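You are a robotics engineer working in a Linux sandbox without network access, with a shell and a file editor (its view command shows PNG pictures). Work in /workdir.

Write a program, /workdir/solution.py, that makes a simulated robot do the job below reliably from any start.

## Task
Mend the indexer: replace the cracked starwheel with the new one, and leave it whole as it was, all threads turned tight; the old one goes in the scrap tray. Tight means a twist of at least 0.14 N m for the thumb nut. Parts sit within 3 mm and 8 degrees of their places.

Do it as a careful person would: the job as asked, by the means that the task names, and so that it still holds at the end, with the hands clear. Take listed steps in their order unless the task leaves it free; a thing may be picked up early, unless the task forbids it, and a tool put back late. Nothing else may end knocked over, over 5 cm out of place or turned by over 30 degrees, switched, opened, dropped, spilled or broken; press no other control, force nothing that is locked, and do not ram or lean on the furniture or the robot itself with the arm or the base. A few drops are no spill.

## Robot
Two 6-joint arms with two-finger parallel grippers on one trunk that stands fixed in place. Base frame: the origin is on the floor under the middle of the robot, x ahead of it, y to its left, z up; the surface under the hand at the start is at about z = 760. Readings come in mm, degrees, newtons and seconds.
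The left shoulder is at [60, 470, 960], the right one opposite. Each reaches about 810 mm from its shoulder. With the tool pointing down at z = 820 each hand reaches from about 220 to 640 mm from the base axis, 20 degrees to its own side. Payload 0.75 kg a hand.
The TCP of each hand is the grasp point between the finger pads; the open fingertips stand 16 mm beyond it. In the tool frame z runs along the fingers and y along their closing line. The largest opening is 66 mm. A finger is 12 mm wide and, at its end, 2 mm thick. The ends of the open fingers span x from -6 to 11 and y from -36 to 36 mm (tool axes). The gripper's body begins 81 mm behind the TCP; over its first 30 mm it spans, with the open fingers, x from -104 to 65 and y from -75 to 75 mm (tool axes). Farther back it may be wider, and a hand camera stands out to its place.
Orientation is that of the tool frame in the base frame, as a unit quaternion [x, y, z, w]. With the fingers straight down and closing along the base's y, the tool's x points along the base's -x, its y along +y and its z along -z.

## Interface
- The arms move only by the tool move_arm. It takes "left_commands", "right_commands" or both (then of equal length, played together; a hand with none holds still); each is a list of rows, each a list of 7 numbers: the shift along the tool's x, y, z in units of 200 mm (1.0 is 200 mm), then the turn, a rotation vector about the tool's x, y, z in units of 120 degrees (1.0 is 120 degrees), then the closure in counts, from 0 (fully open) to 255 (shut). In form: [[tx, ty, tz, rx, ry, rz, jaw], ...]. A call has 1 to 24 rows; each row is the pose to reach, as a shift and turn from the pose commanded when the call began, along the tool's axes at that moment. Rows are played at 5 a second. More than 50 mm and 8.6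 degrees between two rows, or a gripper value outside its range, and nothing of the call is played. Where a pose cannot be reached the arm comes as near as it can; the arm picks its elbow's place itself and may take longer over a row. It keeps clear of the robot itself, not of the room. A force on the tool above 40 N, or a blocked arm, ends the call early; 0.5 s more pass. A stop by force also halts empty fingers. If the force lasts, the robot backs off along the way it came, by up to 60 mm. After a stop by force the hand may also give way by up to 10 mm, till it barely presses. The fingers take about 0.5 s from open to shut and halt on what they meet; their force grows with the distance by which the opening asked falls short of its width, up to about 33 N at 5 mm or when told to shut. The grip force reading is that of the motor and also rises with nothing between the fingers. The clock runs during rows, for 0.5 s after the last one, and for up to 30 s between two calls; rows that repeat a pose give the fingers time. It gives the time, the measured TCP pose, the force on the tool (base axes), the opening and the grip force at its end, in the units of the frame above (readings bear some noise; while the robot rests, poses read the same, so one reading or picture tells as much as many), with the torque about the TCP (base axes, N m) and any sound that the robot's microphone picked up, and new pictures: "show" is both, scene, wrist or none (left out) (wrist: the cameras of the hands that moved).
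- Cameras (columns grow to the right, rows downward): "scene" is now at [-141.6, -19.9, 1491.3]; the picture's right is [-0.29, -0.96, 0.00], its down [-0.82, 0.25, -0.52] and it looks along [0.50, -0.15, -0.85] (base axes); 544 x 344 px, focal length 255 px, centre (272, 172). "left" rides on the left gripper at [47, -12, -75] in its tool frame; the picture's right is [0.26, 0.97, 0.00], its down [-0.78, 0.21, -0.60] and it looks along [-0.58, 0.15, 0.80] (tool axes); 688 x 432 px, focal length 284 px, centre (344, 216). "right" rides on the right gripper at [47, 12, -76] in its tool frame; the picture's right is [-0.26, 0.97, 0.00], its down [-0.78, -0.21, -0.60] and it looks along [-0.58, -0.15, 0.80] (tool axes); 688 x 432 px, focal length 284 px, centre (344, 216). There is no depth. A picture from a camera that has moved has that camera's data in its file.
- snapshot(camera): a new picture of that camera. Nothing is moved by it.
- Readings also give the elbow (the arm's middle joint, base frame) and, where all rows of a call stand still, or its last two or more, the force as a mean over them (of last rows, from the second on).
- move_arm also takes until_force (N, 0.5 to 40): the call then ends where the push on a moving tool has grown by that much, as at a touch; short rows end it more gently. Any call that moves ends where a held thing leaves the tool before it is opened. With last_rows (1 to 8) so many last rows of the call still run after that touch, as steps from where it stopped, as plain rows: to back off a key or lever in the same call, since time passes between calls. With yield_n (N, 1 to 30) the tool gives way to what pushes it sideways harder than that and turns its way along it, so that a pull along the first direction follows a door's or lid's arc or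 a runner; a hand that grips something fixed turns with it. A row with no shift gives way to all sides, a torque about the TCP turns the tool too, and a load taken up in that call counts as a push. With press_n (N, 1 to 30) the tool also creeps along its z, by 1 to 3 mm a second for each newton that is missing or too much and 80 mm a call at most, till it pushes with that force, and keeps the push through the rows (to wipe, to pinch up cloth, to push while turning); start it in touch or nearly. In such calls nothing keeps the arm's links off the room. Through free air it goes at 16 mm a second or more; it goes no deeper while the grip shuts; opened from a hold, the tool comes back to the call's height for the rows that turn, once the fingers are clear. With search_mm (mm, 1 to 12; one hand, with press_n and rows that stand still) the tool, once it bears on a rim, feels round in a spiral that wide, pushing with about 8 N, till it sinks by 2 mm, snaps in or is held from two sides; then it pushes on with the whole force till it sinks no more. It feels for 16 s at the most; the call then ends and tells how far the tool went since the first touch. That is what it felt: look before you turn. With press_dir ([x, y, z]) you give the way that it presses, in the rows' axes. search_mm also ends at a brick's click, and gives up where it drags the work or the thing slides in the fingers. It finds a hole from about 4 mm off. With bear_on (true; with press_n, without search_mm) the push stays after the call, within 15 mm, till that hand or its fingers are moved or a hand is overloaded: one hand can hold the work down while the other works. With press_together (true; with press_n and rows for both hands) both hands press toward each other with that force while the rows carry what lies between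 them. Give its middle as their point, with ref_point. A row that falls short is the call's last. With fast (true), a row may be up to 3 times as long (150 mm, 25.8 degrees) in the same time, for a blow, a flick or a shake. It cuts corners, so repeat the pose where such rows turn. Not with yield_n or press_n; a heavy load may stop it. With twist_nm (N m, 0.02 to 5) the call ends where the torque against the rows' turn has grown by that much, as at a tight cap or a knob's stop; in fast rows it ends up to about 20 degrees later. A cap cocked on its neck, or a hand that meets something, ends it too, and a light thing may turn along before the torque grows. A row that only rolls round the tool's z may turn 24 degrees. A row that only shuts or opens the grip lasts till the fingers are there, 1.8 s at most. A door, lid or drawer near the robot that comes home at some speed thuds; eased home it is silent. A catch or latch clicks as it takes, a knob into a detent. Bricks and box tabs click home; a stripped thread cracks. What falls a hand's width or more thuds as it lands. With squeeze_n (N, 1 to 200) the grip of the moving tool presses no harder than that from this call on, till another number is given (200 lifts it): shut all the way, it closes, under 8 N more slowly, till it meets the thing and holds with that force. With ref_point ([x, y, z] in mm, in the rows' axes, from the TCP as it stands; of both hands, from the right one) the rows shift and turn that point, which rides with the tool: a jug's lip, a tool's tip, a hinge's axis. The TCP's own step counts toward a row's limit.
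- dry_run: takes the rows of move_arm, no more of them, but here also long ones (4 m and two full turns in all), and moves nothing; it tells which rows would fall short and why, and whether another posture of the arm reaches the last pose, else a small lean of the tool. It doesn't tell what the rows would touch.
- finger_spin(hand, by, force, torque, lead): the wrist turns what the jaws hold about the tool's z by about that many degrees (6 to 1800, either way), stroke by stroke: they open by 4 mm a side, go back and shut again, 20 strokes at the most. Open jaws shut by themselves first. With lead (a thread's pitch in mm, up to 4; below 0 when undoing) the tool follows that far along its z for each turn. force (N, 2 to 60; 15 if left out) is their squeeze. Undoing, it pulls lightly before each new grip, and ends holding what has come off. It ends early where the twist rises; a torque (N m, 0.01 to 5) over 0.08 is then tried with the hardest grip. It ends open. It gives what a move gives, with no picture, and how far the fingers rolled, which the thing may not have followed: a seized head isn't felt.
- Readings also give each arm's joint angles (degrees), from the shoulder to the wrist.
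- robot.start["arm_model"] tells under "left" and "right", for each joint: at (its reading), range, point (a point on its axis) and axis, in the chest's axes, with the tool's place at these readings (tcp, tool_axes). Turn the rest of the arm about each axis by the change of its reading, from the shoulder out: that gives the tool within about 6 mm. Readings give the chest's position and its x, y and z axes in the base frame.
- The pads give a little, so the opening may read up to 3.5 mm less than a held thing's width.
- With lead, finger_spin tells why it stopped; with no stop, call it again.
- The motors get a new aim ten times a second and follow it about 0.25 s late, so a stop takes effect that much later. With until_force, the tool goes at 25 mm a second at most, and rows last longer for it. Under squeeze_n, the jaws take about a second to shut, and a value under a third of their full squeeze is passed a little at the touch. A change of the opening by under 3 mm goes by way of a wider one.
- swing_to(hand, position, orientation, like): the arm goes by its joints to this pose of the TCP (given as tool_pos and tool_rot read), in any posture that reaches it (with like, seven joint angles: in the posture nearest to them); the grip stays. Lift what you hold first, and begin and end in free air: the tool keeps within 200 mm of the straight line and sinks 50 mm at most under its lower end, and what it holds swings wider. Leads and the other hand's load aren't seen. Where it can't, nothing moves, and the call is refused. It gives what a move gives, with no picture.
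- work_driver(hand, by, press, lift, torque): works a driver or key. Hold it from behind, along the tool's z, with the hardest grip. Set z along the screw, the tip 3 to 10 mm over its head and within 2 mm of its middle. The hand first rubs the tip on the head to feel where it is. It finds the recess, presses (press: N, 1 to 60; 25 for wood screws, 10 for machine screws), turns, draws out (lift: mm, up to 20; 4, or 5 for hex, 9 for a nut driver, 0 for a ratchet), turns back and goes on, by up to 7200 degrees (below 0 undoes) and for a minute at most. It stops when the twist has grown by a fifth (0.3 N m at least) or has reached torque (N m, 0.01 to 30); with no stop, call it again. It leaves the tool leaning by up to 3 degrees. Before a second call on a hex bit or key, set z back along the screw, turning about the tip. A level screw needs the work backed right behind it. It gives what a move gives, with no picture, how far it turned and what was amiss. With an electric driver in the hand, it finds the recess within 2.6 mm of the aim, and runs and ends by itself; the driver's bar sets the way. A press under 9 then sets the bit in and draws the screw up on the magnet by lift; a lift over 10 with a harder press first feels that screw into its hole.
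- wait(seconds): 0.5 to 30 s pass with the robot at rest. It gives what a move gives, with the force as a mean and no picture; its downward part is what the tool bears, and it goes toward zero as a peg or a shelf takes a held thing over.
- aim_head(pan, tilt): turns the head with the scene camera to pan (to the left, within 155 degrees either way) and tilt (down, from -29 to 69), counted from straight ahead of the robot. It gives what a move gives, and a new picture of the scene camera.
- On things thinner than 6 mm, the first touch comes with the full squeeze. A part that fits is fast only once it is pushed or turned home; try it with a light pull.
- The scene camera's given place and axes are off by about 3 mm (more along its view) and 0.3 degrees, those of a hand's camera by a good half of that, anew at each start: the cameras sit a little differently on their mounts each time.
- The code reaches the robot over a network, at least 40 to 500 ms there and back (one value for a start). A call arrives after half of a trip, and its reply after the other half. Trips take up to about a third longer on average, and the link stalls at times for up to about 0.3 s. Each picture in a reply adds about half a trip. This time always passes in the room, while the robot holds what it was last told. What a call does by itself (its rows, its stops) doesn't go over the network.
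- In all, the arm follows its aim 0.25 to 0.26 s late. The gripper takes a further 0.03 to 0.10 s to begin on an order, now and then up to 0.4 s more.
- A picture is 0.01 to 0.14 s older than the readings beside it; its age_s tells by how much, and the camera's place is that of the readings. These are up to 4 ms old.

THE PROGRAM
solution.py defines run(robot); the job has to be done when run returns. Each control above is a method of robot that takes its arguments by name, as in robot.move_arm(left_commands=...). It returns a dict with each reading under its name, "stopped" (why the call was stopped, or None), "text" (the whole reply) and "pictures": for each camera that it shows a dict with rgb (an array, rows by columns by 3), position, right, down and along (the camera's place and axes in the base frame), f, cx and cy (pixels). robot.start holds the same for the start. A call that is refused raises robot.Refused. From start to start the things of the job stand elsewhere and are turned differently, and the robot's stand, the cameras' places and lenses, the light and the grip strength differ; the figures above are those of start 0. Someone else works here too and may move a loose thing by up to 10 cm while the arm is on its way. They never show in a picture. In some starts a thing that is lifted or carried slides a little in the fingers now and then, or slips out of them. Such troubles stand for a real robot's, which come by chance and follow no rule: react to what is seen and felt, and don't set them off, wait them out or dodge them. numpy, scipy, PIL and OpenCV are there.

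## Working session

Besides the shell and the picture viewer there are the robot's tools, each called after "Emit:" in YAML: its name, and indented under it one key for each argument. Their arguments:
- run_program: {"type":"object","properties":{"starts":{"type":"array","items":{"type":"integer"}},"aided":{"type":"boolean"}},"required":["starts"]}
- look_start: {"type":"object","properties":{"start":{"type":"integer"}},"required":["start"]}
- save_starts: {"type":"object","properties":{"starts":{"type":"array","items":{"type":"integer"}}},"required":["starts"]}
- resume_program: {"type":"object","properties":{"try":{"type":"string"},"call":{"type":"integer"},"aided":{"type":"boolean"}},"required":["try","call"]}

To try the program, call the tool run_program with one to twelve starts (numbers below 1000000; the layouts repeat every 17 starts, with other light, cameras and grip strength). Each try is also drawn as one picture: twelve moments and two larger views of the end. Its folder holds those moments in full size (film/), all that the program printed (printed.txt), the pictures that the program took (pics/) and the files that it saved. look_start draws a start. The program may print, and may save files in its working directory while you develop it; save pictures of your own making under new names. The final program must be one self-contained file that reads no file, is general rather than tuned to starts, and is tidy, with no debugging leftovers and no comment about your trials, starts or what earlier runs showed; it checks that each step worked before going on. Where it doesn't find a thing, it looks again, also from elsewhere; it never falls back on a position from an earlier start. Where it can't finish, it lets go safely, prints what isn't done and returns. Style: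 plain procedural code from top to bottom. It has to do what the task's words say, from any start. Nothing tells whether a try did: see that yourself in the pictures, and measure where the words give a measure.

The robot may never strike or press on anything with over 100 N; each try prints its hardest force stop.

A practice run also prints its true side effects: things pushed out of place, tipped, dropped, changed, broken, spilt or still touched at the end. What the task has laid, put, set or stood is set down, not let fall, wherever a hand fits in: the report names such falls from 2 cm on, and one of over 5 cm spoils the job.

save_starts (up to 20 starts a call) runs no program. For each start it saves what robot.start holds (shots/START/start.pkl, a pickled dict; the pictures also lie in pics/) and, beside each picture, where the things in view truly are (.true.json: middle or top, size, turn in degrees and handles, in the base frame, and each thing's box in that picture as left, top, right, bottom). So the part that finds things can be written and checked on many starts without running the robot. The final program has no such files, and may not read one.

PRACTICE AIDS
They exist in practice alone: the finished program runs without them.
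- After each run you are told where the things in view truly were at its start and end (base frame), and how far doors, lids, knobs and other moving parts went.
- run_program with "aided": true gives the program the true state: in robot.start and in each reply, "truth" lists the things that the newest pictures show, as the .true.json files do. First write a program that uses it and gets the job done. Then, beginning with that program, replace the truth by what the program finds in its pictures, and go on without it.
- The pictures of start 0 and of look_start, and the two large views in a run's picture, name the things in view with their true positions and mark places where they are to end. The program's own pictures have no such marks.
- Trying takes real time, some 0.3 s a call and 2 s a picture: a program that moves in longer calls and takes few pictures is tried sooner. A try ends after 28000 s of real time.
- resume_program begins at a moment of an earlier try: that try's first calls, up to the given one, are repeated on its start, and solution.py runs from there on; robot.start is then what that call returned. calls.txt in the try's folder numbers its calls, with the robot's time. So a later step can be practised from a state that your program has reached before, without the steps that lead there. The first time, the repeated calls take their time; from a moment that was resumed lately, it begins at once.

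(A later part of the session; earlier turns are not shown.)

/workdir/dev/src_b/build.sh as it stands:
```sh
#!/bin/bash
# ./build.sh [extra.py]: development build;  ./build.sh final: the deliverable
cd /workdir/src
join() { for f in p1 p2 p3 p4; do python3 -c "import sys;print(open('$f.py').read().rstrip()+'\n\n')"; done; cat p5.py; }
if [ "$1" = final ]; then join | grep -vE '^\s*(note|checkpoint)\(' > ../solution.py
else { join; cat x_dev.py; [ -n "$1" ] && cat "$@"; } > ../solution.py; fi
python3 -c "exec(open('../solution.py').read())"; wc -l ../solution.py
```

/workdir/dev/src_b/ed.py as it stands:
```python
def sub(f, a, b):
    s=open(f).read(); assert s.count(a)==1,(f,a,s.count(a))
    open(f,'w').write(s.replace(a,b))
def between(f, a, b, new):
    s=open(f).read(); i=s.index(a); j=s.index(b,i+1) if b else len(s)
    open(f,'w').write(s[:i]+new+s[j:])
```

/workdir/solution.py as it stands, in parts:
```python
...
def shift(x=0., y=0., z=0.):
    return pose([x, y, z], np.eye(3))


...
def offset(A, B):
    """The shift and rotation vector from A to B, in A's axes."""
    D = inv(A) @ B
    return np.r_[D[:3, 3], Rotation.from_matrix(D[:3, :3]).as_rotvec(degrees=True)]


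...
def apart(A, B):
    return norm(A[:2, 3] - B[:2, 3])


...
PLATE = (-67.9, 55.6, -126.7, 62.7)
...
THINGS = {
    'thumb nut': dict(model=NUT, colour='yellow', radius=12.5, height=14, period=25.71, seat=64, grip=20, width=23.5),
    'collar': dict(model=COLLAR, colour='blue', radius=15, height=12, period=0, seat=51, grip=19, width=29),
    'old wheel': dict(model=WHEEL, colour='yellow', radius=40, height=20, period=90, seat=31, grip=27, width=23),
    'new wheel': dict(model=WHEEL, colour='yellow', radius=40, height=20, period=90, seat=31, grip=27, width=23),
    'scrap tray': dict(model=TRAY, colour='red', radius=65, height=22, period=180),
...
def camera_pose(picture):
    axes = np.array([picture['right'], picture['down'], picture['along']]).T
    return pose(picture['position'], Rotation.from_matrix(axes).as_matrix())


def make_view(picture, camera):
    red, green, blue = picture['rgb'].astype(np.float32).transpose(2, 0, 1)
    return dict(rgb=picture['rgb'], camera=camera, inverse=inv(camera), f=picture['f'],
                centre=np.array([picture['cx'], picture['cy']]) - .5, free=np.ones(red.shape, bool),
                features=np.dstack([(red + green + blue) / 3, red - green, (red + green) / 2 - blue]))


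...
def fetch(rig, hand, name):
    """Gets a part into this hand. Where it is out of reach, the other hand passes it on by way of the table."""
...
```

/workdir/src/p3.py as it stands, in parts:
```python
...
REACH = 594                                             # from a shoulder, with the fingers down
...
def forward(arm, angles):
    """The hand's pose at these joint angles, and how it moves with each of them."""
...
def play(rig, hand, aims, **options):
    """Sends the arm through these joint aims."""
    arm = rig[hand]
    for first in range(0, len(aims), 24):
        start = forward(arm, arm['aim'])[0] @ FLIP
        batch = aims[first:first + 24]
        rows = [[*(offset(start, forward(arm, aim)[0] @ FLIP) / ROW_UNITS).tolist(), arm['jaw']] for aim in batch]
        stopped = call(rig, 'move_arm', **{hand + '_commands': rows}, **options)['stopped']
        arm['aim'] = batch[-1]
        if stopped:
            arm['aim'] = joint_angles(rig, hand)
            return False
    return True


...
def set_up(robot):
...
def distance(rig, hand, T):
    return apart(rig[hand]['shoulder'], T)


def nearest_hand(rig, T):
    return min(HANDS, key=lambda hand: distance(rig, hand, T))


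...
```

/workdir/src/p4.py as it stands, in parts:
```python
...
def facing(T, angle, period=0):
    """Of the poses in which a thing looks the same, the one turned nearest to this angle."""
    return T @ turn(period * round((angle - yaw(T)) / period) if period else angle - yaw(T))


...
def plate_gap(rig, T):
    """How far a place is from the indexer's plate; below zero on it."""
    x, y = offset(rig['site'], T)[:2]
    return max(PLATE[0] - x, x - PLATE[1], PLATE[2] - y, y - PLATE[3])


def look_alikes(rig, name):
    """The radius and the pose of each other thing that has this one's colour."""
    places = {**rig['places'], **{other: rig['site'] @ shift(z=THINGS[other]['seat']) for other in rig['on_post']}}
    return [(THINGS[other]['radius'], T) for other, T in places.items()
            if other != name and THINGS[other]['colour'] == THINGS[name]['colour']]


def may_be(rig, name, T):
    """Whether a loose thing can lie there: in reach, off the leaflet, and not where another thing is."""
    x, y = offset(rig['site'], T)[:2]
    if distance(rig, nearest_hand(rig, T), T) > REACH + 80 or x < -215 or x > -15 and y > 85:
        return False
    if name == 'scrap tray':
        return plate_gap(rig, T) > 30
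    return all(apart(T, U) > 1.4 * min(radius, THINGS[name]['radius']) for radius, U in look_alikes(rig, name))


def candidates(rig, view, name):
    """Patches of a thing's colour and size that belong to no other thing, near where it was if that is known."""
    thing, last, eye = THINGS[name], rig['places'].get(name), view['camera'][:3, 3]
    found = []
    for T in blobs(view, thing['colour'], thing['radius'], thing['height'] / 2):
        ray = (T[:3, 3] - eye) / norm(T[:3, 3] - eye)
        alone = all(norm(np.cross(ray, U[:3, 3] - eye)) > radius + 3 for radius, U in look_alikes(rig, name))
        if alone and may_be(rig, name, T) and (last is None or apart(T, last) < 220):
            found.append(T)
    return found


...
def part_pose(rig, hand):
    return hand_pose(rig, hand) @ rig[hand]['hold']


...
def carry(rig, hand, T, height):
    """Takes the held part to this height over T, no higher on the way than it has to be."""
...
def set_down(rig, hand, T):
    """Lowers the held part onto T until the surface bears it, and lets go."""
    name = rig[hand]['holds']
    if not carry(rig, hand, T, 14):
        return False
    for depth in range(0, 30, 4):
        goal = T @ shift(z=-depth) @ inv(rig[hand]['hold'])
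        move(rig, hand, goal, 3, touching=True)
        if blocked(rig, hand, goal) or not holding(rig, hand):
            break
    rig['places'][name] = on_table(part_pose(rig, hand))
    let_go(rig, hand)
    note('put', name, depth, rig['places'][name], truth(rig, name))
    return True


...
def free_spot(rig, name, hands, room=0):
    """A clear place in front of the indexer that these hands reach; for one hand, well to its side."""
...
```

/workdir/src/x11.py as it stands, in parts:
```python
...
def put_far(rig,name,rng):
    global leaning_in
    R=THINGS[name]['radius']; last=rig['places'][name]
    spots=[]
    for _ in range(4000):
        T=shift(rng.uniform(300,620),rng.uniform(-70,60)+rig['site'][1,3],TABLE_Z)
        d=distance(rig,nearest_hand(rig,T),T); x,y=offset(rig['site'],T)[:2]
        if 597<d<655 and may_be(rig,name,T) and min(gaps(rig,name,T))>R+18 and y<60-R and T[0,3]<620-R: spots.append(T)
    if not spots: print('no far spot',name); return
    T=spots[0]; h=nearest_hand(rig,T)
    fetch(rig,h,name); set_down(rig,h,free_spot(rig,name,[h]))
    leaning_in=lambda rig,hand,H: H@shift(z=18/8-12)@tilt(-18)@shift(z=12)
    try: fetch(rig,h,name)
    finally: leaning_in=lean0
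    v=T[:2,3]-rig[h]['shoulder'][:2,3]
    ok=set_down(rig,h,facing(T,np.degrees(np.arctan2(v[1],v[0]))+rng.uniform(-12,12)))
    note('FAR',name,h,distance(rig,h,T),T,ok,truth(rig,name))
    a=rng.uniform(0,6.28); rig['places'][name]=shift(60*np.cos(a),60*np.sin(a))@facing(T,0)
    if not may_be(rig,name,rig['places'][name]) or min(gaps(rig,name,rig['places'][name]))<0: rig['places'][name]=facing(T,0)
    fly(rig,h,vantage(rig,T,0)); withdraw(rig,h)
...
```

```bash
cd /workdir; echo == 6; n=$(grep -n "FAR" runs/051_start6/notes.txt | tail -1 | cut -d: -f1); tail -n +$n runs/051_start6/notes.txt | head -32 | cut -c1-170;  echo == 2; n=$(grep -n "FAR" runs/051_start2/notes.txt | tail -1 | cut -d: -f1); tail -n +$n runs/051_start2/notes.txt | head -40 | cut -c1-170; echo == 4; n=$(grep -n "FAR" runs/051_start4/notes.txt | tail -1 | cut -d: -f1); tail -n +$n runs/051_start4/notes.txt | grep -v fallen | head -40 | cut -c1-170
```

```text
== 6
222 FAR new wheel left 646.37 [552.3  51.3 760.    0.    0.    0. ] True (547.0, 49.0, 0.0, -44.0, 0)
235 sight new wheel 0.93 [551.1  46.8 758.4   0.1  -0.2 -45.2] (547.0, 49.0, 0.0, -44.0, 0)
235 located new wheel 0.20 [551.1  46.8 758.4] (547.0, 49.0, 0.0, -44.0, 0)
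238 closer new wheel 0.14 [554.4  35.3 750.9   0.1  -0.4 -35.1]
242 sight new wheel 0.18 [549.2   9.7 759.1  -0.   -0.1 -85.2] (577.0, 2.0, 0.0, -44.0, 0)
242 sight new wheel 0.23 [407.2  52.7 773.8   0.1   0.1 -19.6] (577.0, 2.0, 0.0, -44.0, 0)
244 sight new wheel 0.40 [573.2  26.8 764.6  -0.2  -0.2 -25.3] (577.0, 2.0, 0.0, -44.0, 0)
246 sight new wheel 0.46 [579.9  53.2 762.5   6.1   0.4 -42.7] (577.0, 2.0, 0.0, -44.0, 0)
246 sight new wheel 0.15 [408.2  76.9 771.4  -0.   -0.    2.8] (577.0, 2.0, 0.0, -44.0, 0)
260 sight new wheel 0.16 [556.1  12.5 760.3   0.   -0.1 -66.9] (577.0, 2.0, 0.0, -44.0, 0)
260 sight new wheel 0.14 [408.6  58.1 772.   -0.    0.2 -27.1] (577.0, 2.0, 0.0, -44.0, 0)
262 sight new wheel 0.44 [574.4  26.3 764.    0.1  -0.2 -25.6] (577.0, 2.0, 0.0, -44.0, 0)
264 sight new wheel 0.39 [597.6  61.4 758.2   0.    0.1 -19.5] (577.0, 2.0, 0.0, -44.0, 0)
264 sight new wheel 0.17 [408.6  76.7 771.7  -0.    0.1  -3. ] (577.0, 2.0, 0.0, -44.0, 0)
278 sight new wheel 0.16 [556.7  13.2 759.5   0.1  -0.1 -67.2] (577.0, 2.0, 0.0, -44.0, 0)
278 sight new wheel 0.14 [401.8  72.4 754.5  -0.1   0.1 -25.9] (577.0, 2.0, 0.0, -44.0, 0)
280 sight new wheel 0.44 [574.9  26.3 762.6  -0.1   0.  -25.3] (577.0, 2.0, 0.0, -44.0, 0)
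282 sight new wheel 0.48 [579.7  53.4 759.9   0.3  -0.1 -44.4] (577.0, 2.0, 0.0, -44.0, 0)
282 sight new wheel 0.16 [408.   76.1 773.3  -0.1   0.1   2.4] (577.0, 2.0, 0.0, -44.0, 0)
296 sight new wheel 0.21 [550.    8.7 760.   -0.1   0.2 -77.3] (577.0, 2.0, 0.0, -44.0, 0)
296 sight new wheel 0.11 [401.8  70.2 758.   -0.1   0.  -19.1] (577.0, 2.0, 0.0, -44.0, 0)
298 sight new wheel 0.43 [574.7  25.7 763.4   0.   -0.2 -26.3] (577.0, 2.0, 0.0, -44.0, 0)
300 sight new wheel 0.38 [579.6  62.7 759.5   0.2  -0.1 -43.7] (577.0, 2.0, 0.0, -44.0, 0)
300 sight new wheel 0.17 [409.5  76.  773.3  -0.    0.1  -3.2] (577.0, 2.0, 0.0, -44.0, 0)
314 sight new wheel 0.16 [556.3  14.  760.5   0.1  -0.  -66.8] (577.0, 2.0, 0.0, -44.0, 0)
316 sight new wheel 0.38 [575.   26.2 761.   -0.   -0.2 -24. ] (577.0, 2.0, 0.0, -44.0, 0)
318 sight new wheel 0.31 [576.4  62.3 758.9   0.1   0.  -37.1] (577.0, 2.0, 0.0, -44.0, 0)
318 sight new wheel 0.16 [409.   76.8 771.9  -0.    0.2   1.2] (577.0, 2.0, 0.0, -44.0, 0)
332 sight new wheel 0.17 [555.   13.4 760.2   0.1   0.  -72.4] (577.0, 2.0, 0.0, -44.0, 0)
332 sight new wheel 0.13 [401.1  71.7 756.7  -0.1   0.  -24.1] (577.0, 2.0, 0.0, -44.0, 0)
334 sight new wheel 0.44 [574.6  26.2 763.2  -0.1  -0.1 -26.2] (577.0, 2.0, 0.0, -44.0, 0)
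336 sight new wheel 0.27 [573.1  39.9 761.2   0.1   0.  -78.3] (577.0, 2.0, 0.0, -44.0, 0)
== 2
354 FAR collar right 632.79 [519.  -34.5 760.    0.    0.    0. ] True (528.0, -30.0, 0.0, -53.0, 0)
362       move r [ 312.2 -261.9  942.1] [ 2.8  3.   7.2  1.1 -1.5  0.1] [-4.0, -3.2, 0.1] 43.70
366 sight collar 0.00 [538.3 -70.9 760.   -0.    0.    0. ] (528.0, -30.0, 0.0, -53.0, 0)
366 sight collar 0.93 [518.6 -25.3 761.4   0.   -0.1   0. ] (528.0, -30.0, 0.0, -53.0, 0)
366 located collar 0.08 [518.6 -25.3 761.4] (528.0, -30.0, 0.0, -53.0, 0)
369 closer collar 0.89 [522.  -30.3 758.9  -0.   -0.1  44.1]
372 closer collar 0.84 [521.  -31.2 759.6  -0.   -0.1  43.9]
374 grasp collar 28.60 [ -2.6   0.  -20.    0.1  15.1   0.1]
384 put collar 8 [287.5  -0.5 760.    0.    0.    0.5] (291.0, 8.0, 0.0, -95.0, 0)
390       move l [244.7 242.1 944.4] [-0.4 -5.   7.4 -1.3 -1.1 -0.3] [-2.2, 4.6, -0.9] 38.90
394 sight collar 0.87 [285.1   6.9 758.4   0.   -0.1   0.5] (291.0, 8.0, 0.0, -95.0, 0)
394 located collar 0.11 [285.1   6.9 758.4] (291.0, 8.0, 0.0, -95.0, 0)
397 closer collar 0.89 [284.6   6.4 758.6   0.1  -0.2  10. ]
399 closer collar 0.88 [284.2   6.1 759.1   0.1  -0.3  10. ]
403 grasp collar 28.10 [  0.8   0.  -18.6  -0.1   0.   -0.1]
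406 held 0.84 [ -0.4   0.2 -18.5  -0.1   0.   -0.1]
406 site 0.77 [-0.   0.5  0.2 -0.1  0.2 -0. ] [-10.5  -6.6  -0.2  -1.4  -1.1  -1.4]
406 aim [-3.  -1.  89.6 -0.1  0.1  0.2] (407.0, 11.0, 91.0, -105.0, 0)
411 held 0.89 [ -0.5   0.2 -18.3  -0.1   0.   -0. ]
411 site 0.77 [ 0.3 -0.  -0.2  0.1  0.  -0.1] [-10.8  -6.4   0.1  -1.5  -1.1  -1.3]
411 aim [ 0.   1.3 83.4  0.4  0.   0.1] (410.0, 13.0, 85.0, -105.0, 1)
415 held 0.89 [ -0.5   0.2 -18.3  -0.1   0.   -0. ]
415 site 0.80 [-0.3 -0.1  0.2 -0.   0.1  0. ] [-10.7  -6.3  -0.1  -1.5  -1.2  -1.3]
415 aim [ 0.6  1.2 80.2  0.3 -0.  -0.1] (411.0, 13.0, 81.0, -105.0, 1)
417 held 0.89 [ -0.5   0.2 -18.3  -0.1   0.   -0. ]
417 site 0.80 [-0.1  0.2 -0.1  0.1  0.  -0. ] [-10.6  -6.3   0.   -1.6  -1.2  -1.3]
417 aim [-0.1  0.2 80.9  0.1  0.2 -0. ] (410.0, 12.0, 82.0, -105.0, 1)
418 level 75.50 [ 0.8 -1.2 66.4  0.1  0.3 -0. ] [1.7, -1.2, 1.4] (411.0, 11.0, 68.0, -105.0, 1)
419 level 63.50 [ 0.8 -1.2 61.7 -0.3  0.1 -0. ] [7.9, -10.1, 3.1] (411.0, 11.0, 63.0, -105.0, 0)
420 level 63.50 [-0.1  0.7 50.2  0.3  1.   0.2] [-3.8, 4.8, -1.2] (410.0, 12.0, 51.0, -105.0, 1)
421 seat [ 0.2 -0.2 50.   0.2  1.   0.2] [-9.9, 12.5, 7.2] (410.0, 12.0, 51.0, -105.0, 1)
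421 level 75.50 [ 0.2 -0.2 50.   0.2  1.   0.2] [-9.9, 12.5, 7.2] (410.0, 12.0, 51.0, -105.0, 1)
424 site 0.74 [ 0.1  0.1  0.3 -0.1 -0.2  0. ] [-10.4  -6.5  -0.3  -1.5  -1.1  -1.3]
424 on post collar 0.85 [ 0.3 -0.1 50.3  0.   0.   0. ] (410.0, 12.0, 51.0, -106.0, 0)
424 CHECKPOINT fitting the collar 424 599.40
426       move l [353.1  28.4 882.6] [-0.5  1.  -8.1  0.6  0.3  0.2] [7.4, -9.5, -0.5] 42.90
428 sight thumb nut 0.92 [289.7  60.2 757.9   0.    0.    1.7] (296.0, 62.0, 0.0, -116.0, 0)
428 located thumb nut 0.04 [289.7  60.2 757.9] (296.0, 62.0, 0.0, -116.0, 0)
431 closer thumb nut 0.96 [288.3  59.4 759.7   0.    0.    0.4]
433 closer thumb nut 0.96 [288.1  59.3 759.1   0.   -0.    0.2]
== 4
469 FAR thumb nut right 642.11 [ 584.6 -100.   760.     0.     0.     0. ] True (581.0, -101.0, 0.0, 52.0, 0)
482 located thumb nut 1.73 [585.1 -97.3 758.2] (581.0, -101.0, 0.0, 52.0, 0)
485 closer thumb nut 0.94 [585.7 -98.6 759.    0.4  -1.7  39.3]
487 closer thumb nut 0.93 [585.5 -98.3 758.6   0.4  -1.7  39.1]
489 grasp thumb nut 23.40 [ -2.4   0.  -20.   -0.1  10.1   0.4]
493 held 0.99 [ -2.6   0.  -20.8   0.   10.1   1.7]
493 site 0.79 [ 0.6 -0.9 -0.5 -0.3 -0.6 -0.1] [ 3.5  3.1 -1.3 -0.9 -1.1 -1.1]
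493 aim [ 2.5  1.1 90.   0.3  0.6  1.4] (463.0, -37.0, 89.0, 13.0, 2)
500 put thumb nut 4 [ 349.8 -115.1  760.     0.     0.    -0. ] (347.0, -117.0, 0.0, 13.0, 0)
502 located thumb nut 0.33 [ 350.1 -113.9  757.6] (347.0, -117.0, 0.0, 13.0, 0)
505 closer thumb nut 0.94 [ 349.7 -113.9  759.9   -0.3    0.1   -1. ]
507 closer thumb nut 0.93 [ 350.  -113.8  760.2   -0.2    0.1   -1. ]
510 grasp thumb nut 23.10 [ -0.2   0.  -19.5   0.1  -0.    0.3]
511 STOP stopped in row 16 (right hand): the held thing left the tool; the commanded pose is now the measured one
665       move r [ 267.8 -256.7  937.9] [ 3.6  2.3  7.3  0.7 -0.8 -0.4] [-3.2, -3.9, -0.5] 60.30
```

```bash
cd /workdir; n=$(grep -n "^433 closer" runs/051_start2/notes.txt | cut -d: -f1); tail -n +$n runs/051_start2/notes.txt | cut -c1-200; python3 - <<'E'
import pickle,numpy as np
from scipy.spatial.transform import Rotation
st,log=pickle.load(open('/workdir/runs/051_start2/log.pkl','rb'))
for i,(n,kw,r) in enumerate(log,1):
    if i<450: continue
    h='left'
    if h+'_tool_rot' not in r: continue
    R=Rotation.from_quat(r[h+'_tool_rot']).as_matrix()
    T={t['name']:t['centre'] for t in r.get('truth',[]) if 'centre' in t}
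    print(i,n,[k for k in kw],r[h+'_tool_pos'],'z',R[:,2].round(2),'yaw %.0f'%np.degrees(np.arctan2(-R[1,0],-R[0,0])),r[h+'_contact_force'],r[h+'_grip_width'],T.get('indexer leaflet'),T.get('thumb nut'),r.get('stopped'))
E
```

```text
433 closer thumb nut 0.96 [288.1  59.3 759.1   0.   -0.    0.2]
435 grasp thumb nut 23.80 [ -0.6   0.  -20.7   0.1  -0.3  -0. ]
441 put thumb nut 4 [289.6  57.5 760.    0.    0.    0.4] (297.0, 61.0, 0.0, -115.0, 0)
443 sight thumb nut 0.92 [290.7  58.4 758.1  -0.   -0.   -1.3] (297.0, 61.0, 0.0, -115.0, 0)
443 located thumb nut 0.01 [290.7  58.4 758.1] (297.0, 61.0, 0.0, -115.0, 0)
447 closer thumb nut 0.91 [293.6  57.5 759.1  -0.    0.1   1.9]
450 closer thumb nut 0.88 [292.3  57.5 759.6  -0.1   0.1   1.3]
453 grasp thumb nut 23.80 [ -3.5   0.  -21.6  -0.1  18.2  -0.2]
457       move l [540.6  36.9 887.7] [  4.   12.5 -16.7   0.9   1.6   1.4] [-11.0, 5.9, 8.1] 23.80
458 STOP stopped in row 9 (left hand): the force on the tool passed its limit at 40 N (the readings are from after the stop); the commanded pose is now the measured one
458       move l [546.    9.8 884.2] [ -1.4  39.6 -88.7   5.1   8.5   4.3] [8.7, -9.9, 0.7] 23.80
460 STOP stopped in row 13 (left hand): the force on the tool passed its limit at 40 N (the readings are from after the stop); the commanded pose is now the measured one
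451 move_arm ['left_commands'] [298.3, 62.9, 782.3] z [ 0.29  0.04 -0.96] yaw 2 [-1.1, 1.4, 2.0] 41.9 [493.0, 330.0, 893.0] [297.0, 61.0, 767.0] None
452 move_arm ['left_commands'] [298.8, 63.2, 781.7] z [ 0.29  0.04 -0.96] yaw 2 [-0.7, -0.3, 2.8] 41.9 [493.0, 330.0, 893.0] [297.0, 61.0, 767.0] None
453 move_arm ['left_commands'] [299.3, 63.9, 781.4] z [ 0.29  0.04 -0.96] yaw 2 [-1.1, -1.9, 1.8] 23.8 [493.0, 330.0, 893.0] [297.0, 61.0, 767.0] None
454 move_arm ['left_commands'] [299.9, 66.2, 870.4] z [ 0.29  0.04 -0.95] yaw 2 [-0.4, 0.9, -4.8] 23.8 [493.0, 330.0, 893.0] [298.0, 63.0, 856.0] None
455 move_arm ['left_commands'] [392.9, 62.3, 866.7] z [ 0.28 -0.05 -0.96] yaw -15 [-5.2, 7.4, 0.6] 23.8 [493.0, 330.0, 893.0] [392.0, 58.0, 853.0] None
456 move_arm ['left_commands'] [475.4, 58.4, 872.1] z [ 0.25 -0.13 -0.96] yaw -29 [-7.9, 8.1, 0.0] 23.8 [494.0, 330.0, 893.0] [476.0, 54.0, 860.0] None
457 move_arm ['left_commands'] [551.0, 43.4, 888.0] z [ 0.23 -0.21 -0.95] yaw -45 [-11.0, 5.9, 8.1] 23.8 [499.0, 306.0, 915.0] [552.0, 39.0, 877.0] None
458 move_arm ['left_commands'] [556.4, 16.3, 884.5] z [ 0.33 -0.29 -0.9 ] yaw -49 [8.7, -9.9, 0.7] 23.8 [465.0, 265.0, 908.0] [559.0, 11.0, 874.0] stopped in row 9 (left hand): the force on the tool passed its limit at 40 N (the readings are from after the stop); the commanded pose is now the measured one
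459 move_arm ['left_commands'] [546.9, 7.3, 874.4] z [ 0.32 -0.3  -0.9 ] yaw -50 [-2.8, -8.9, 27.5] 23.8 [455.0, 255.0, 905.0] [549.0, 2.0, 864.0] None
460 move_arm ['left_commands'] [540.1, 0.7, 865.1] z [ 0.31 -0.3  -0.9 ] yaw -51 [7.2, -7.6, -0.4] 23.8 [455.0, 254.0, 905.0] [542.0, -5.0, 855.0] stopped in row 13 (left hand): the force on the tool passed its limit at 40 N (the readings are from after the stop); the commanded pose is now the measured one
461 move_arm ['left_commands'] [536.3, -0.2, 857.9] z [ 0.3  -0.29 -0.91] yaw -51 [-13.0, -0.5, 23.7] 23.8 [454.0, 252.0, 905.0] [538.0, -6.0, 848.0] None
462 move_arm ['left_commands'] [533.4, -5.2, 855.2] z [ 0.3  -0.3  -0.91] yaw -51 [-11.6, -6.4, 33.3] 23.8 [453.0, 248.0, 907.0] [535.0, -11.0, 845.0] None
463 move_arm ['left_commands'] [533.0, -5.4, 854.2] z [ 0.29 -0.3  -0.91] yaw -51 [-19.0, 0.7, 31.3] 38.9 [453.0, 248.0, 907.0] [641.0, -115.0, 767.0] None
```

View /workdir/runs/051_start2/film.png

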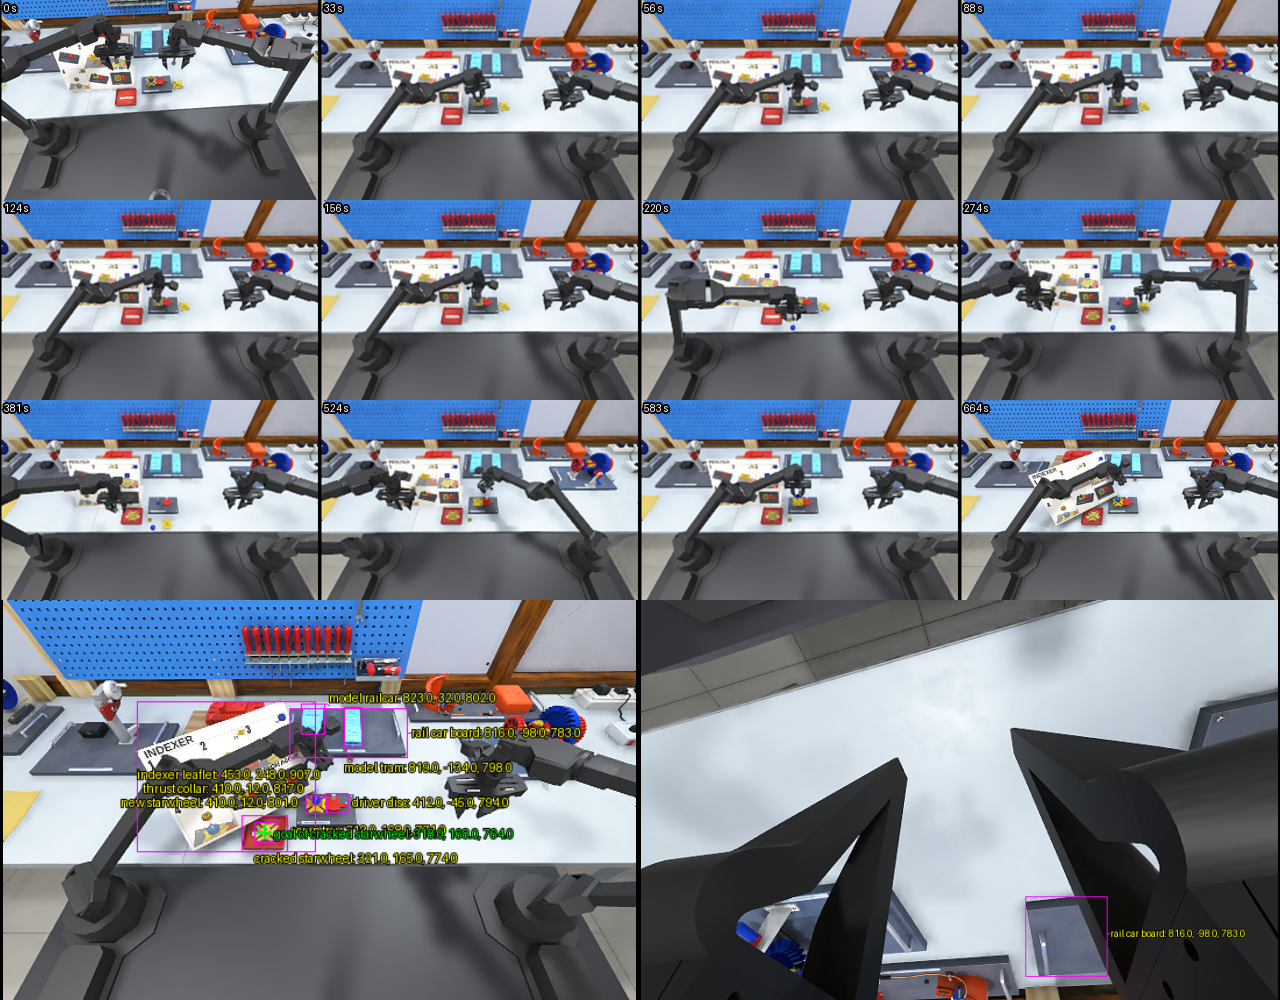

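```bash
cd /workdir/src; grep -h FAR ../runs/051_start15/notes.txt | cut -c1-130; sed -n 58,70p p4.py; python3 - <<'E'
from ed import *
between('p4.py','def may_be','def candidates','''def may_be(rig, name, T):
    """Whether to look for a loose thing there: in reach, clear of the leaflet, and not where another thing is."""
    x, y = offset(rig['site'], T)[:2]
    by_leaflet = x > -15 and y > 85 or x > PLATE[1] and y > 20
    if distance(rig, nearest_hand(rig, T), T) > REACH + 80 or x < -215 or by_leaflet:
        return False
    if name == 'scrap tray':
        return plate_gap(rig, T) > 30
    return all(apart(T, U) > 1.4 * min(radius, THINGS[name]['radius']) for radius, U in look_alikes(rig, name))


''')
sub('p3.py','''    """Sends the arm through these joint aims."""
    arm = rig[hand]
''','''    """Sends the arm through these joint aims, with more in front if the first is too far for one row."""
    arm = rig[hand]
    way = offset(forward(arm, arm['aim'])[0], forward(arm, aims[0])[0])
    aims = [*np.linspace(arm['aim'], aims[0], int(max(norm(way[:3]) / 45, norm(way[3:]) / 8)) + 2)[1:], *aims[1:]]
''')
sub('p4.py','''    if not carry(rig, hand, T, 14):
        return False
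    for depth''','''    if not carry(rig, hand, T, 14) or part_pose(rig, hand)[2, 3] > T[2, 3] + 35:
        return False
    for depth''')
sub('x11.py',"fetch(rig,h,name); set_down(rig,h,free_spot(rig,name,[h]))","fetch(rig,h,name); set_down(rig,h,free_spot(rig,name,[h]) if name!='collar' else facing(rig['site']@shift(-105,-10),0))")
sub('x11.py',"y<60-R","y<15 and (y<-30 or R<20)")
sub('x11.py',"597<d<655","597<d<645")
E
grep -n "^def set_down" -A18 p4.py; ./build.sh x11.py; cd ..; cat > dev/t14.py <<'E'
import pickle,json
exec(open('/workdir/solution.py').read().split('import pickle, os, sys')[0]); note=lambda *a:None
class R: pass
bad=0
for s in range(37):
    r=R(); r.start=pickle.load(open(f'/workdir/shots/{s}/start.pkl','rb')); rig=set_up(r)
    p=r.start['pictures']['scene']; v=make_view(p,camera_pose(p))
    tr={t['name']:np.array(t['centre'][:2]) for t in json.load(open(f'/workdir/shots/{s}/pics/000_scene.true.json'))['things'] if 'centre' in t}
    rig['site']=shift(*tr['thumb nut'],760); o=[]
    for n,tn in (('scrap tray','scrap tray'),('new wheel','new starwheel')):
        c=candidates(rig,v,n); e=norm(c[0][:2,3]-tr[tn]) if c else -1; o.append((len(c),round(e))); bad+=not 0<=e<20
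    print(s,o,end='; ')
print('\nbad',bad)
E
python3 dev/t14.py
```

```text
259 FAR new wheel left 651.96 [578.6  75.  760.    0.    0.    0. ] True (582.0, 72.0, 0.0, 61.0, 0)
355 FAR collar left 652.50 [547.5  36.3 760.    0.    0.    0. ] True (551.0, 30.0, 0.0, -126.0, 0)
457 FAR thumb nut left 652.51 [545.4  34.  760.    0.    0.    0. ] True (548.0, 28.0, 0.0, -161.0, 0)
            if other != name and THINGS[other]['colour'] == THINGS[name]['colour']]


def may_be(rig, name, T):
    """Whether a loose thing can lie there: in reach, off the leaflet, and not where another thing is."""
    x, y = offset(rig['site'], T)[:2]
    if distance(rig, nearest_hand(rig, T), T) > REACH + 80 or x < -215 or x > -15 and y > 85:
        return False
    if name == 'scrap tray':
        return plate_gap(rig, T) > 30
    return all(apart(T, U) > 1.4 * min(radius, THINGS[name]['radius']) for radius, U in look_alikes(rig, name))


378:def set_down(rig, hand, T):
379-    """Lowers the held part onto T until the surface bears it, and lets go."""
380-    name = rig[hand]['holds']
381-    if not carry(rig, hand, T, 14) or part_pose(rig, hand)[2, 3] > T[2, 3] + 35:
382-        return False
383-    for depth in range(0, 30, 4):
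384-        goal = T @ shift(z=-depth) @ inv(rig[hand]['hold'])
385-        move(rig, hand, goal, 3, touching=True)
386-        if blocked(rig, hand, goal) or not holding(rig, hand):
387-            break
388-    rig['places'][name] = on_table(part_pose(rig, hand))
389-    let_go(rig, hand)
390-    note('put', name, depth, rig['places'][name], truth(rig, name))
391-    return True
392-
393-
394-def tip_upright(rig, hand):
395-    """Sets down a part that is held askew with the hand tilted, so that it tips toward upright."""
396-    arm, name = rig[hand], rig[hand]['holds']
1422 ../solution.py
0 [(1, 8), (1, 8)]; 1 [(1, 4), (1, 15)]; 2 [(1, 2), (1, 13)]; 3 [(2, 14), (1, 7)]; 4 [(1, 22), (1, 3)]; 5 [(1, 12), (1, 6)]; 6 [(1, 15), (1, 4)]; 7 [(1, 10), (1, 6)]; 8 [(1, 7), (1, 10)]; 9 [(2, 11), (1, 2)]; 10 [(2, 7), (1, 8)]; 11 [(1, 13), (1, 4)]; 12 [(1, 16), (1, 6)]; 13 [(1, 16), (1, 2)]; 14 [(2, 14), (1, 1)]; 15 [(1, 15), (1, 7)]; 16 [(1, 18), (1, 4)]; 17 [(2, 14), (1, 4)]; 18 [(1, 7), (1, 14)]; 19 [(1, 16), (1, 5)]; 20 [(2, 15), (1, 6)]; 21 [(1, 22), (1, 4)]; 22 [(1, 10), (1, 8)]; 23 [(2, 18), (1, 4)]; 24 [(1, 20), (1, 1)]; Traceback (most recent call last):
  File "/workdir/dev/t14.py", line 9, in <module>
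    rig['site']=shift(*tr['thumb nut'],760); o=[]
                       ~~^^^^^^^^^^^^^
KeyError: 'thumb nut'
```

```bash
cd /workdir; sed -i "s/rig\['site'\]=shift(\*tr\['thumb nut'\],760)/rig['site']=shift(*(tr['scrap tray']+[90,-158]),760)/; s/range(37)/range(25,37)/; s/e<20/e<25/" dev/t14.py; python3 dev/t14.py
```

```text
25 [(1, 16), (1, 6)]; 26 [(1, 9), (1, 8)]; 27 [(2, 13), (1, 5)]; 28 [(1, 20), (1, 4)]; 29 [(1, 13), (1, 3)]; 30 [(1, 18), (1, 4)]; 31 [(2, 8), (1, 11)]; 32 [(1, 15), (1, 4)]; 33 [(1, 14), (1, 4)]; 34 [(2, 19), (1, 6)]; 35 [(1, 4), (1, 10)]; 36 [(1, 6), (1, 13)]; 
bad 0
```

Emit:
run_program:
  starts: [2,12,14,6,16,3]
  aided: true

```text
start 2: the program ran to its end; ended at 907 s after 625 calls; force stops 0; side effects: none; picture: runs/052_start2/film.png
truly, at the start (base frame, mm): new starwheel middle [397.0, -158.0, 770.0], turned -174.0 degrees; thrust collar middle [410.0, 12.0, 817.0], turned -90.0 degrees; thumb nut middle [410.0, 12.0, 831.0], turned -90.0 degrees; cracked starwheel middle [410.0, 12.0, 801.0], turned -90.0 degrees; scrap tray top [320.0, 170.0, 764.0], turned -90.0 degrees; driver disc middle [412.0, -45.0, 794.0], turned to 0.0 degrees (shut 0.0, open 360.0); scrap tray middle [320.0, 170.0, 771.0], turned -90.0 degrees; indexer leaflet middle [493.0, 330.0, 893.0], turned -90.0 degrees
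truly, at the end (base frame, mm): new starwheel middle [410.0, 12.0, 801.0], turned 180.0 degrees; thrust collar middle [410.0, 12.0, 817.0], turned -100.0 degrees; thumb nut middle [410.0, 12.0, 831.0], turned -115.0 degrees; cracked starwheel middle [323.0, 167.0, 774.0], turned -90.0 degrees; scrap tray top [320.0, 170.0, 764.0], turned -90.0 degrees; indexer leaflet middle [493.0, 330.0, 893.0], turned -90.0 degrees; scrap tray middle [320.0, 170.0, 771.0], turned -90.0 degrees; driver disc middle [412.0, -45.0, 794.0], turned to 0.4 degrees (shut 0.0, open 360.0)
truly, parts that move: driver disc turns from 0 (shut) to 360 (open) degrees: 0 at the start, 0 to 0.5 on the way, 0.4 at the end
The indexer is mended and the cracked starwheel is in the scrap tray.

start 12: the program ran to its end; ended at 966 s after 640 calls; force stops 0; side effects: none; picture: runs/052_start12/film.png
truly, at the start (base frame, mm): new starwheel middle [424.0, -152.0, 770.0], turned -82.0 degrees; thrust collar middle [410.0, 12.0, 817.0], turned -90.0 degrees; thumb nut middle [410.0, 12.0, 831.0], turned -90.0 degrees; cracked starwheel middle [410.0, 12.0, 801.0], turned -90.0 degrees; scrap tray top [320.0, 170.0, 764.0], turned -90.0 degrees; driver disc middle [412.0, -45.0, 794.0], turned to 0.0 degrees (shut 0.0, open 360.0); scrap tray middle [320.0, 170.0, 771.0], turned -90.0 degrees; indexer leaflet middle [493.0, 321.0, 893.0], turned -89.0 degrees
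truly, at the end (base frame, mm): new starwheel middle [410.0, 12.0, 801.0], turned -89.0 degrees; thrust collar middle [410.0, 12.0, 817.0], turned -84.0 degrees; thumb nut middle [410.0, 12.0, 831.0], turned -116.0 degrees; cracked starwheel middle [321.0, 159.0, 774.0], turned -91.0 degrees; scrap tray top [316.0, 171.0, 764.0], turned -92.0 degrees; indexer leaflet middle [480.0, 321.0, 893.0], turned -93.0 degrees; scrap tray middle [316.0, 171.0, 771.0], turned -92.0 degrees; driver disc middle [412.0, -45.0, 794.0], turned to -0.8 degrees (shut 0.0, open 360.0)
truly, parts that move: driver disc turns from 0 (shut) to 360 (open) degrees: 0 at the start, -0.8 to 0 on the way, -0.8 at the end
The indexer is mended and the cracked starwheel is in the scrap tray.

start 14: the program ran to its end; ended at 883 s after 596 calls; force stops 0; side effects: none; picture: runs/052_start14/film.png
truly, at the start (base frame, mm): new starwheel middle [315.0, -176.0, 770.0], turned 42.0 degrees; thrust collar middle [410.0, 12.0, 817.0], turned -90.0 degrees; thumb nut middle [410.0, 12.0, 831.0], turned -90.0 degrees; cracked starwheel middle [410.0, 12.0, 801.0], turned -90.0 degrees; scrap tray top [320.0, 170.0, 764.0], turned -90.0 degrees; driver disc middle [412.0, -45.0, 794.0], turned to 0.0 degrees (shut 0.0, open 360.0); scrap tray middle [320.0, 170.0, 771.0], turned -90.0 degrees; indexer leaflet middle [501.0, 325.0, 893.0], turned -90.0 degrees
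truly, at the end (base frame, mm): new starwheel middle [410.0, 12.0, 801.0], turned 90.0 degrees; thrust collar middle [410.0, 12.0, 817.0], turned -103.0 degrees; thumb nut middle [410.0, 12.0, 831.0], turned -117.0 degrees; cracked starwheel middle [319.0, 170.0, 774.0], turned -86.0 degrees; scrap tray top [320.0, 170.0, 764.0], turned -90.0 degrees; scrap tray middle [320.0, 170.0, 771.0], turned -90.0 degrees; indexer leaflet middle [501.0, 325.0, 893.0], turned -90.0 degrees; driver disc middle [412.0, -45.0, 794.0], turned to 0.8 degrees (shut 0.0, open 360.0)
truly, parts that move: driver disc turns from 0 (shut) to 360 (open) degrees: 0 at the start, 0 to 0.8 on the way, 0.8 at the end
The indexer is mended and the cracked starwheel is in the scrap tray.

start 6: the program ran to its end; ended at 931 s after 622 calls; force stops 0; side effects: none; picture: runs/052_start6/film.png
truly, at the start (base frame, mm): new starwheel middle [438.0, -118.0, 770.0], turned -16.0 degrees; thrust collar middle [410.0, 112.0, 817.0], turned -90.0 degrees; thumb nut middle [410.0, 112.0, 831.0], turned -90.0 degrees; cracked starwheel middle [410.0, 112.0, 801.0], turned -90.0 degrees; scrap tray top [320.0, 270.0, 764.0], turned -90.0 degrees; driver disc middle [412.0, 55.0, 794.0], turned to 0.0 degrees (shut 0.0, open 360.0); scrap tray middle [320.0, 270.0, 771.0], turned -90.0 degrees; indexer leaflet middle [497.0, 426.0, 893.0], turned -89.0 degrees
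truly, at the end (base frame, mm): new starwheel middle [410.0, 112.0, 801.0], turned 0.0 degrees; thrust collar middle [410.0, 112.0, 817.0], turned -86.0 degrees; thumb nut middle [410.0, 112.0, 831.0], turned 68.0 degrees; cracked starwheel middle [320.0, 266.0, 774.0], turned -90.0 degrees; scrap tray top [320.0, 270.0, 764.0], turned -90.0 degrees; scrap tray middle [320.0, 270.0, 771.0], turned -90.0 degrees; indexer leaflet middle [497.0, 426.0, 893.0], turned -89.0 degrees; driver disc middle [412.0, 55.0, 794.0], turned to 0.4 degrees (shut 0.0, open 360.0)
truly, parts that move: driver disc turns from 0 (shut) to 360 (open) degrees: 0 at the start, -0.2 to 0.4 on the way, 0.4 at the end
The indexer is mended and the cracked starwheel is in the scrap tray.

start 16: the program ran to its end; ended at 1109 s after 697 calls; force stops 0; side effects: none; picture: runs/052_start16/film.png
truly, at the start (base frame, mm): new starwheel middle [480.0, -173.0, 770.0], turned -60.0 degrees; thrust collar middle [410.0, 12.0, 817.0], turned -90.0 degrees; thumb nut middle [410.0, 12.0, 831.0], turned -90.0 degrees; cracked starwheel middle [410.0, 12.0, 801.0], turned -90.0 degrees; scrap tray top [320.0, 170.0, 764.0], turned -90.0 degrees; scrap tray middle [320.0, 170.0, 771.0], turned -90.0 degrees; driver disc middle [412.0, -45.0, 794.0], turned to 0.0 degrees (shut 0.0, open 360.0); indexer leaflet middle [501.0, 325.0, 893.0], turned -90.0 degrees
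truly, at the end (base frame, mm): new starwheel middle [410.0, 12.0, 801.0], turned 0.0 degrees; thrust collar middle [410.0, 12.0, 817.0], turned -80.0 degrees; thumb nut middle [410.0, 12.0, 831.0], turned -117.0 degrees; cracked starwheel middle [328.0, 163.0, 774.0], turned -90.0 degrees; scrap tray top [320.0, 170.0, 764.0], turned -90.0 degrees; scrap tray middle [320.0, 170.0, 771.0], turned -90.0 degrees; indexer leaflet middle [501.0, 325.0, 893.0], turned -90.0 degrees; driver disc middle [412.0, -45.0, 794.0], turned to -0.1 degrees (shut 0.0, open 360.0)
truly, parts that move: driver disc turns from 0 (shut) to 360 (open) degrees: 0 at the start, -0.1 to 0 on the way, -0.1 at the end
The indexer is mended and the cracked starwheel is in the scrap tray.

start 3: the program ran to its end; ended at 861 s after 569 calls; force stops 0; side effects: none; picture: runs/052_start3/film.png
truly, at the start (base frame, mm): new starwheel middle [324.0, -274.0, 770.0], turned -46.0 degrees; thrust collar middle [410.0, -38.0, 817.0], turned -90.0 degrees; thumb nut middle [410.0, -38.0, 831.0], turned -90.0 degrees; cracked starwheel middle [410.0, -38.0, 801.0], turned -90.0 degrees; scrap tray top [320.0, 120.0, 764.0], turned -90.0 degrees; scrap tray middle [320.0, 120.0, 771.0], turned -90.0 degrees; indexer leaflet middle [495.0, 266.0, 893.0], turned -91.0 degrees; driver disc middle [412.0, -95.0, 794.0], turned to 0.0 degrees (shut 0.0, open 360.0)
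truly, at the end (base frame, mm): new starwheel middle [410.0, -38.0, 801.0], turned 0.0 degrees; thrust collar middle [410.0, -38.0, 817.0], turned -104.0 degrees; thumb nut middle [410.0, -38.0, 831.0], turned -117.0 degrees; cracked starwheel middle [329.0, 116.0, 774.0], turned -89.0 degrees; scrap tray top [320.0, 120.0, 764.0], turned -90.0 degrees; indexer leaflet middle [495.0, 266.0, 893.0], turned -91.0 degrees; scrap tray middle [320.0, 120.0, 771.0], turned -90.0 degrees; driver disc middle [412.0, -95.0, 794.0], turned to 0.0 degrees (shut 0.0, open 360.0)
truly, parts that move: driver disc turns from 0 (shut) to 360 (open) degrees: 0 at the start, 0 to 0 on the way, 0 at the end
The indexer is mended and the cracked starwheel is in the scrap tray.
```

```bash
cd /workdir; grep -h FAR runs/052_start12/notes.txt | cut -c1-130; python3 - <<'E'
import pickle,numpy as np,glob,re
from scipy.spatial.transform import Rotation
st,log=pickle.load(open('/workdir/runs/052_start12/log.pkl','rb')); last={}
for i,(n,kw,r) in enumerate(log,1):
    for t in r.get('truth',[]):
        if t['name'] in ('indexer leaflet',) and 'centre' in t:
            c=np.array(t['centre'])
            if t['name'] in last and np.linalg.norm(c-last[t['name']])>.5:
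                h=[k for k in kw if 'commands' in k][0].split('_')[0] if n=='move_arm' else 'left'
                R=Rotation.from_quat(r[h+'_tool_rot']).as_matrix()
                print(i,n,h,c,r.get(h+'_tool_pos'),'z',R[:,2].round(2),'yaw %.0f'%np.degrees(np.arctan2(-R[1,0],-R[0,0])),r.get(h+'_contact_force'),r[h+'_grip_width'])
            last[t['name']]=c
for f in sorted(glob.glob('runs/05[012]_*/notes.txt')):
    L=open(f).read()
    print(f.split('/')[1],[(m[1],m[2],m[3]) for m in re.finditer(r'pull (\d+) (-?[\d.]+) \[.*?\] \([\d.-]+, [\d.-]+, ([\d.]+)',L)],'tight',re.findall(r'tighten (-?[\d.]+) (-?[\d.]+)',L)[-1:], 'slips',L.count('left the tool'))
E
python3 dev/ev.py runs/052_* | grep -v "tilt" | head -20
```

```text
223 FAR new wheel right 632.89 [533.5 -50.2 760.    0.    0.    0. ] True (529.0, -52.0, 0.0, -39.0, 0)
356 FAR collar right 636.22 [508.4 -18.8 760.    0.    0.    0. ] True (505.0, -23.0, 0.0, -40.0, 0)
460 FAR thumb nut left 641.32 [526.4  29.7 760.    0.    0.    0. ] True (528.0, 23.0, 0.0, -150.0, 0)
455 move_arm left [495. 321. 893.] [521.0, 19.9, 867.8] z [ 0.28 -0.2  -0.94] yaw -39 [-10.4, 9.9, -0.3] 23.5
462 move_arm left [480. 321. 893.] [478.4, 17.6, 877.7] z [ 0.24 -0.12 -0.96] yaw -27 [10.0, -10.3, -0.7] 38.5
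050_start0 [('8', '0.30', '69.0'), ('8', '4.50', '74.0'), ('14', '8.90', '78.0')] tight [('0.38', '0.09')] slips 0
050_start10 [('8', '0.10', '69.0'), ('8', '10.00', '79.0'), ('14', '17.00', '86.0')] tight [] slips 0
050_start12 [('8', '0.50', '69.0'), ('8', '9.60', '79.0'), ('14', '12.60', '82.0')] tight [('0.44', '0.10')] slips 0
050_start13 [('8', '0.20', '69.0'), ('8', '8.20', '77.0'), ('14', '11.40', '81.0')] tight [('0.45', '0.09')] slips 0
050_start15 [('8', '0.30', '69.0'), ('8', '4.60', '74.0'), ('14', '16.00', '85.0')] tight [('0.34', '0.07')] slips 0
050_start6 [('8', '0.40', '69.0'), ('8', '6.30', '76.0'), ('14', '12.10', '81.0')] tight [('0.28', '0.06')] slips 0
050_start7 [('8', '0.20', '69.0'), ('8', '0.10', '70.0'), ('8', '7.80', '78.0'), ('14', '10.90', '81.0')] tight [('0.40', '0.07')] slips 0
050_start8 [('8', '0.31', '69.0'), ('8', '9.30', '80.0'), ('14', '10.30', '81.0')] tight [('0.30', '0.08')] slips 0
051_start12 [('8', '0.30', '69.0'), ('8', '7.00', '77.0'), ('14', '13.01', '82.0')] tight [] slips 0
051_start14 [('8', '0.20', '69.0'), ('8', '8.40', '78.0'), ('14', '15.20', '85.0')] tight [] slips 0
051_start15 [('8', '0.50', '69.0'), ('8', '7.50', '77.0'), ('14', '9.61', '79.0')] tight [('0.40', '0.08')] slips 0
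051_start2 [('8', '0.00', '69.0'), ('8', '7.70', '78.0'), ('14', '16.40', '87.0')] tight [] slips 0
051_start4 [('8', '0.10', '69.0'), ('8', '0.10', '70.0'), ('8', '9.91', '82.0'), ('14', '16.91', '89.0')] tight [] slips 1
051_start6 [('8', '0.20', '69.0'), ('8', '6.00', '76.0'), ('14', '11.90', '82.0')] tight [] slips 0
052_start12 [('8', '0.30', '69.0'), ('8', '7.00', '76.0'), ('14', '15.80', '85.0')] tight [('0.45', '0.08')] slips 0
052_start14 [('8', '0.30', '69.0'), ('8', '8.20', '78.0'), ('14', '13.60', '83.0')] tight [('0.44', '0.08')] slips 0
052_start16 [('8', '0.20', '69.0'), ('8', '6.00', '76.0'), ('14', '13.30', '83.0')] tight [('0.40', '0.10')] slips 0
052_start2 [('8', '0.10', '69.0'), ('8', '5.00', '75.0'), ('14', '14.20', '84.0')] tight [('0.38', '0.10')] slips 0
052_start3 [('8', '1.10', '69.0'), ('14', '2.80', '69.0'), ('8', '4.20', '74.0'), ('14', '13.11', '82.0')] tight [('0.40', '0.08')] slips 0
052_start6 [('8', '0.20', '69.0'), ('8', '6.20', '76.0'), ('14', '11.20', '81.0')] tight [('0.30', '0.08')] slips 1
runs/052_start12
runs/052_start16
runs/052_start3
runs/052_start6
    99 t=153 left grip 23.3->0.0
    99 stop stopped in row 7 (left hand): the held thing left the tool; the commanded pose is now the measured one
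```

```bash
cd /workdir; awk '$1>=90 && $1<=135' runs/052_start6/notes.txt | cut -c1-170; python3 - <<'E'
import pickle,numpy as np
st,log=pickle.load(open('/workdir/runs/052_start6/log.pkl','rb'))
for i,(n,kw,r) in enumerate(log,1):
    if 95<=i<=106:
        T={t['name']:(t['centre'],t['yaw']) for t in r.get('truth',[]) if 'centre' in t}
        c=kw.get('left_commands',[[]])
        print(i,n,len(c),np.round(c[-1],3).tolist(),r['left_tool_pos'],r['left_contact_force'],r['left_grip_width'],T.get('thumb nut'),(r.get('stopped') or '')[:60])
E
```

```text
93 grasp thumb nut 23.30 [  0.2   0.  -19.9   0.2   0.2  -0.4]
94 undo 17 23.30 [-0.04, 0.04, -0.04] (410.0, 112.0, 70.0, -86.0, 0)
95 pull 8 6.20 [0.4, -1.4, -3.8] (409.0, 113.0, 76.0, -85.0, 1)
96 pull 14 11.20 [0.5, -0.7, -4.1] (408.0, 112.0, 81.0, -85.0, 1)
97 lift [-1.3  1.3 87.2  0.7  1.9 20.3] [0.5, -0.4, -4.7] (409.0, 114.0, 86.0, -85.0, 2)
98 held 0.83 [  0.4   0.1 -20.1   0.2   0.2   8.4]
98 site 0.82 [ 0.4 -0.3  0.7 -0.1 -0.3 -0. ] [ 2.9 -2.1 -0.9  1.9 -1.8 -2.1]
99 STOP stopped in row 7 (left hand): the held thing left the tool; the commanded pose is now the measured one
102    fallen [284.  74.] 0.85 0.86 0.56 152.90 [283.5  69.7 777.9]
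102 located thumb nut 178.20 [285.1  69.2 771.4] (283.0, 70.0, 0.0, -11.0, 180)
105 closer thumb nut 0.93 [ 285.6   69.9  772.1 -158.6  -82.2   -1.7]
108 closer thumb nut 0.88 [ 285.5   69.3  773.9 -159.   -81.6   -1.6]
110 grasp thumb nut 23.30 [   0.     0.    -4.5 -159.   -81.9   -1.3]
112 tip 179.79
119 put thumb nut 12 [274.8 114.6 760.    0.    0.  -89.9] (272.0, 115.0, 0.0, -102.0, 180)
121    fallen [272. 114.] 0.87 0.90 0.52 33.42 [269.4 111.9 759.5]
121 located thumb nut 178.80 [273.2 115.  772.3] (272.0, 115.0, 0.0, -102.0, 180)
124 closer thumb nut 0.85 [ 271.8  115.9  771.9 -151.   -96.2    1.1]
126 closer thumb nut 0.87 [ 271.9  114.8  773.3 -151.1  -96.1    1. ]
128 grasp thumb nut 23.30 [ -6.5   0.   -7.   32.9 147.    7.7]
130 tip 150.26
135 put thumb nut 0 [276.  113.  760.    0.    0.  -89.8] (264.0, 116.0, -1.0, 179.0, 90)Traceback (most recent call last):
  File "<stdin>", line 5, in <module>
KeyError: 'yaw'
```

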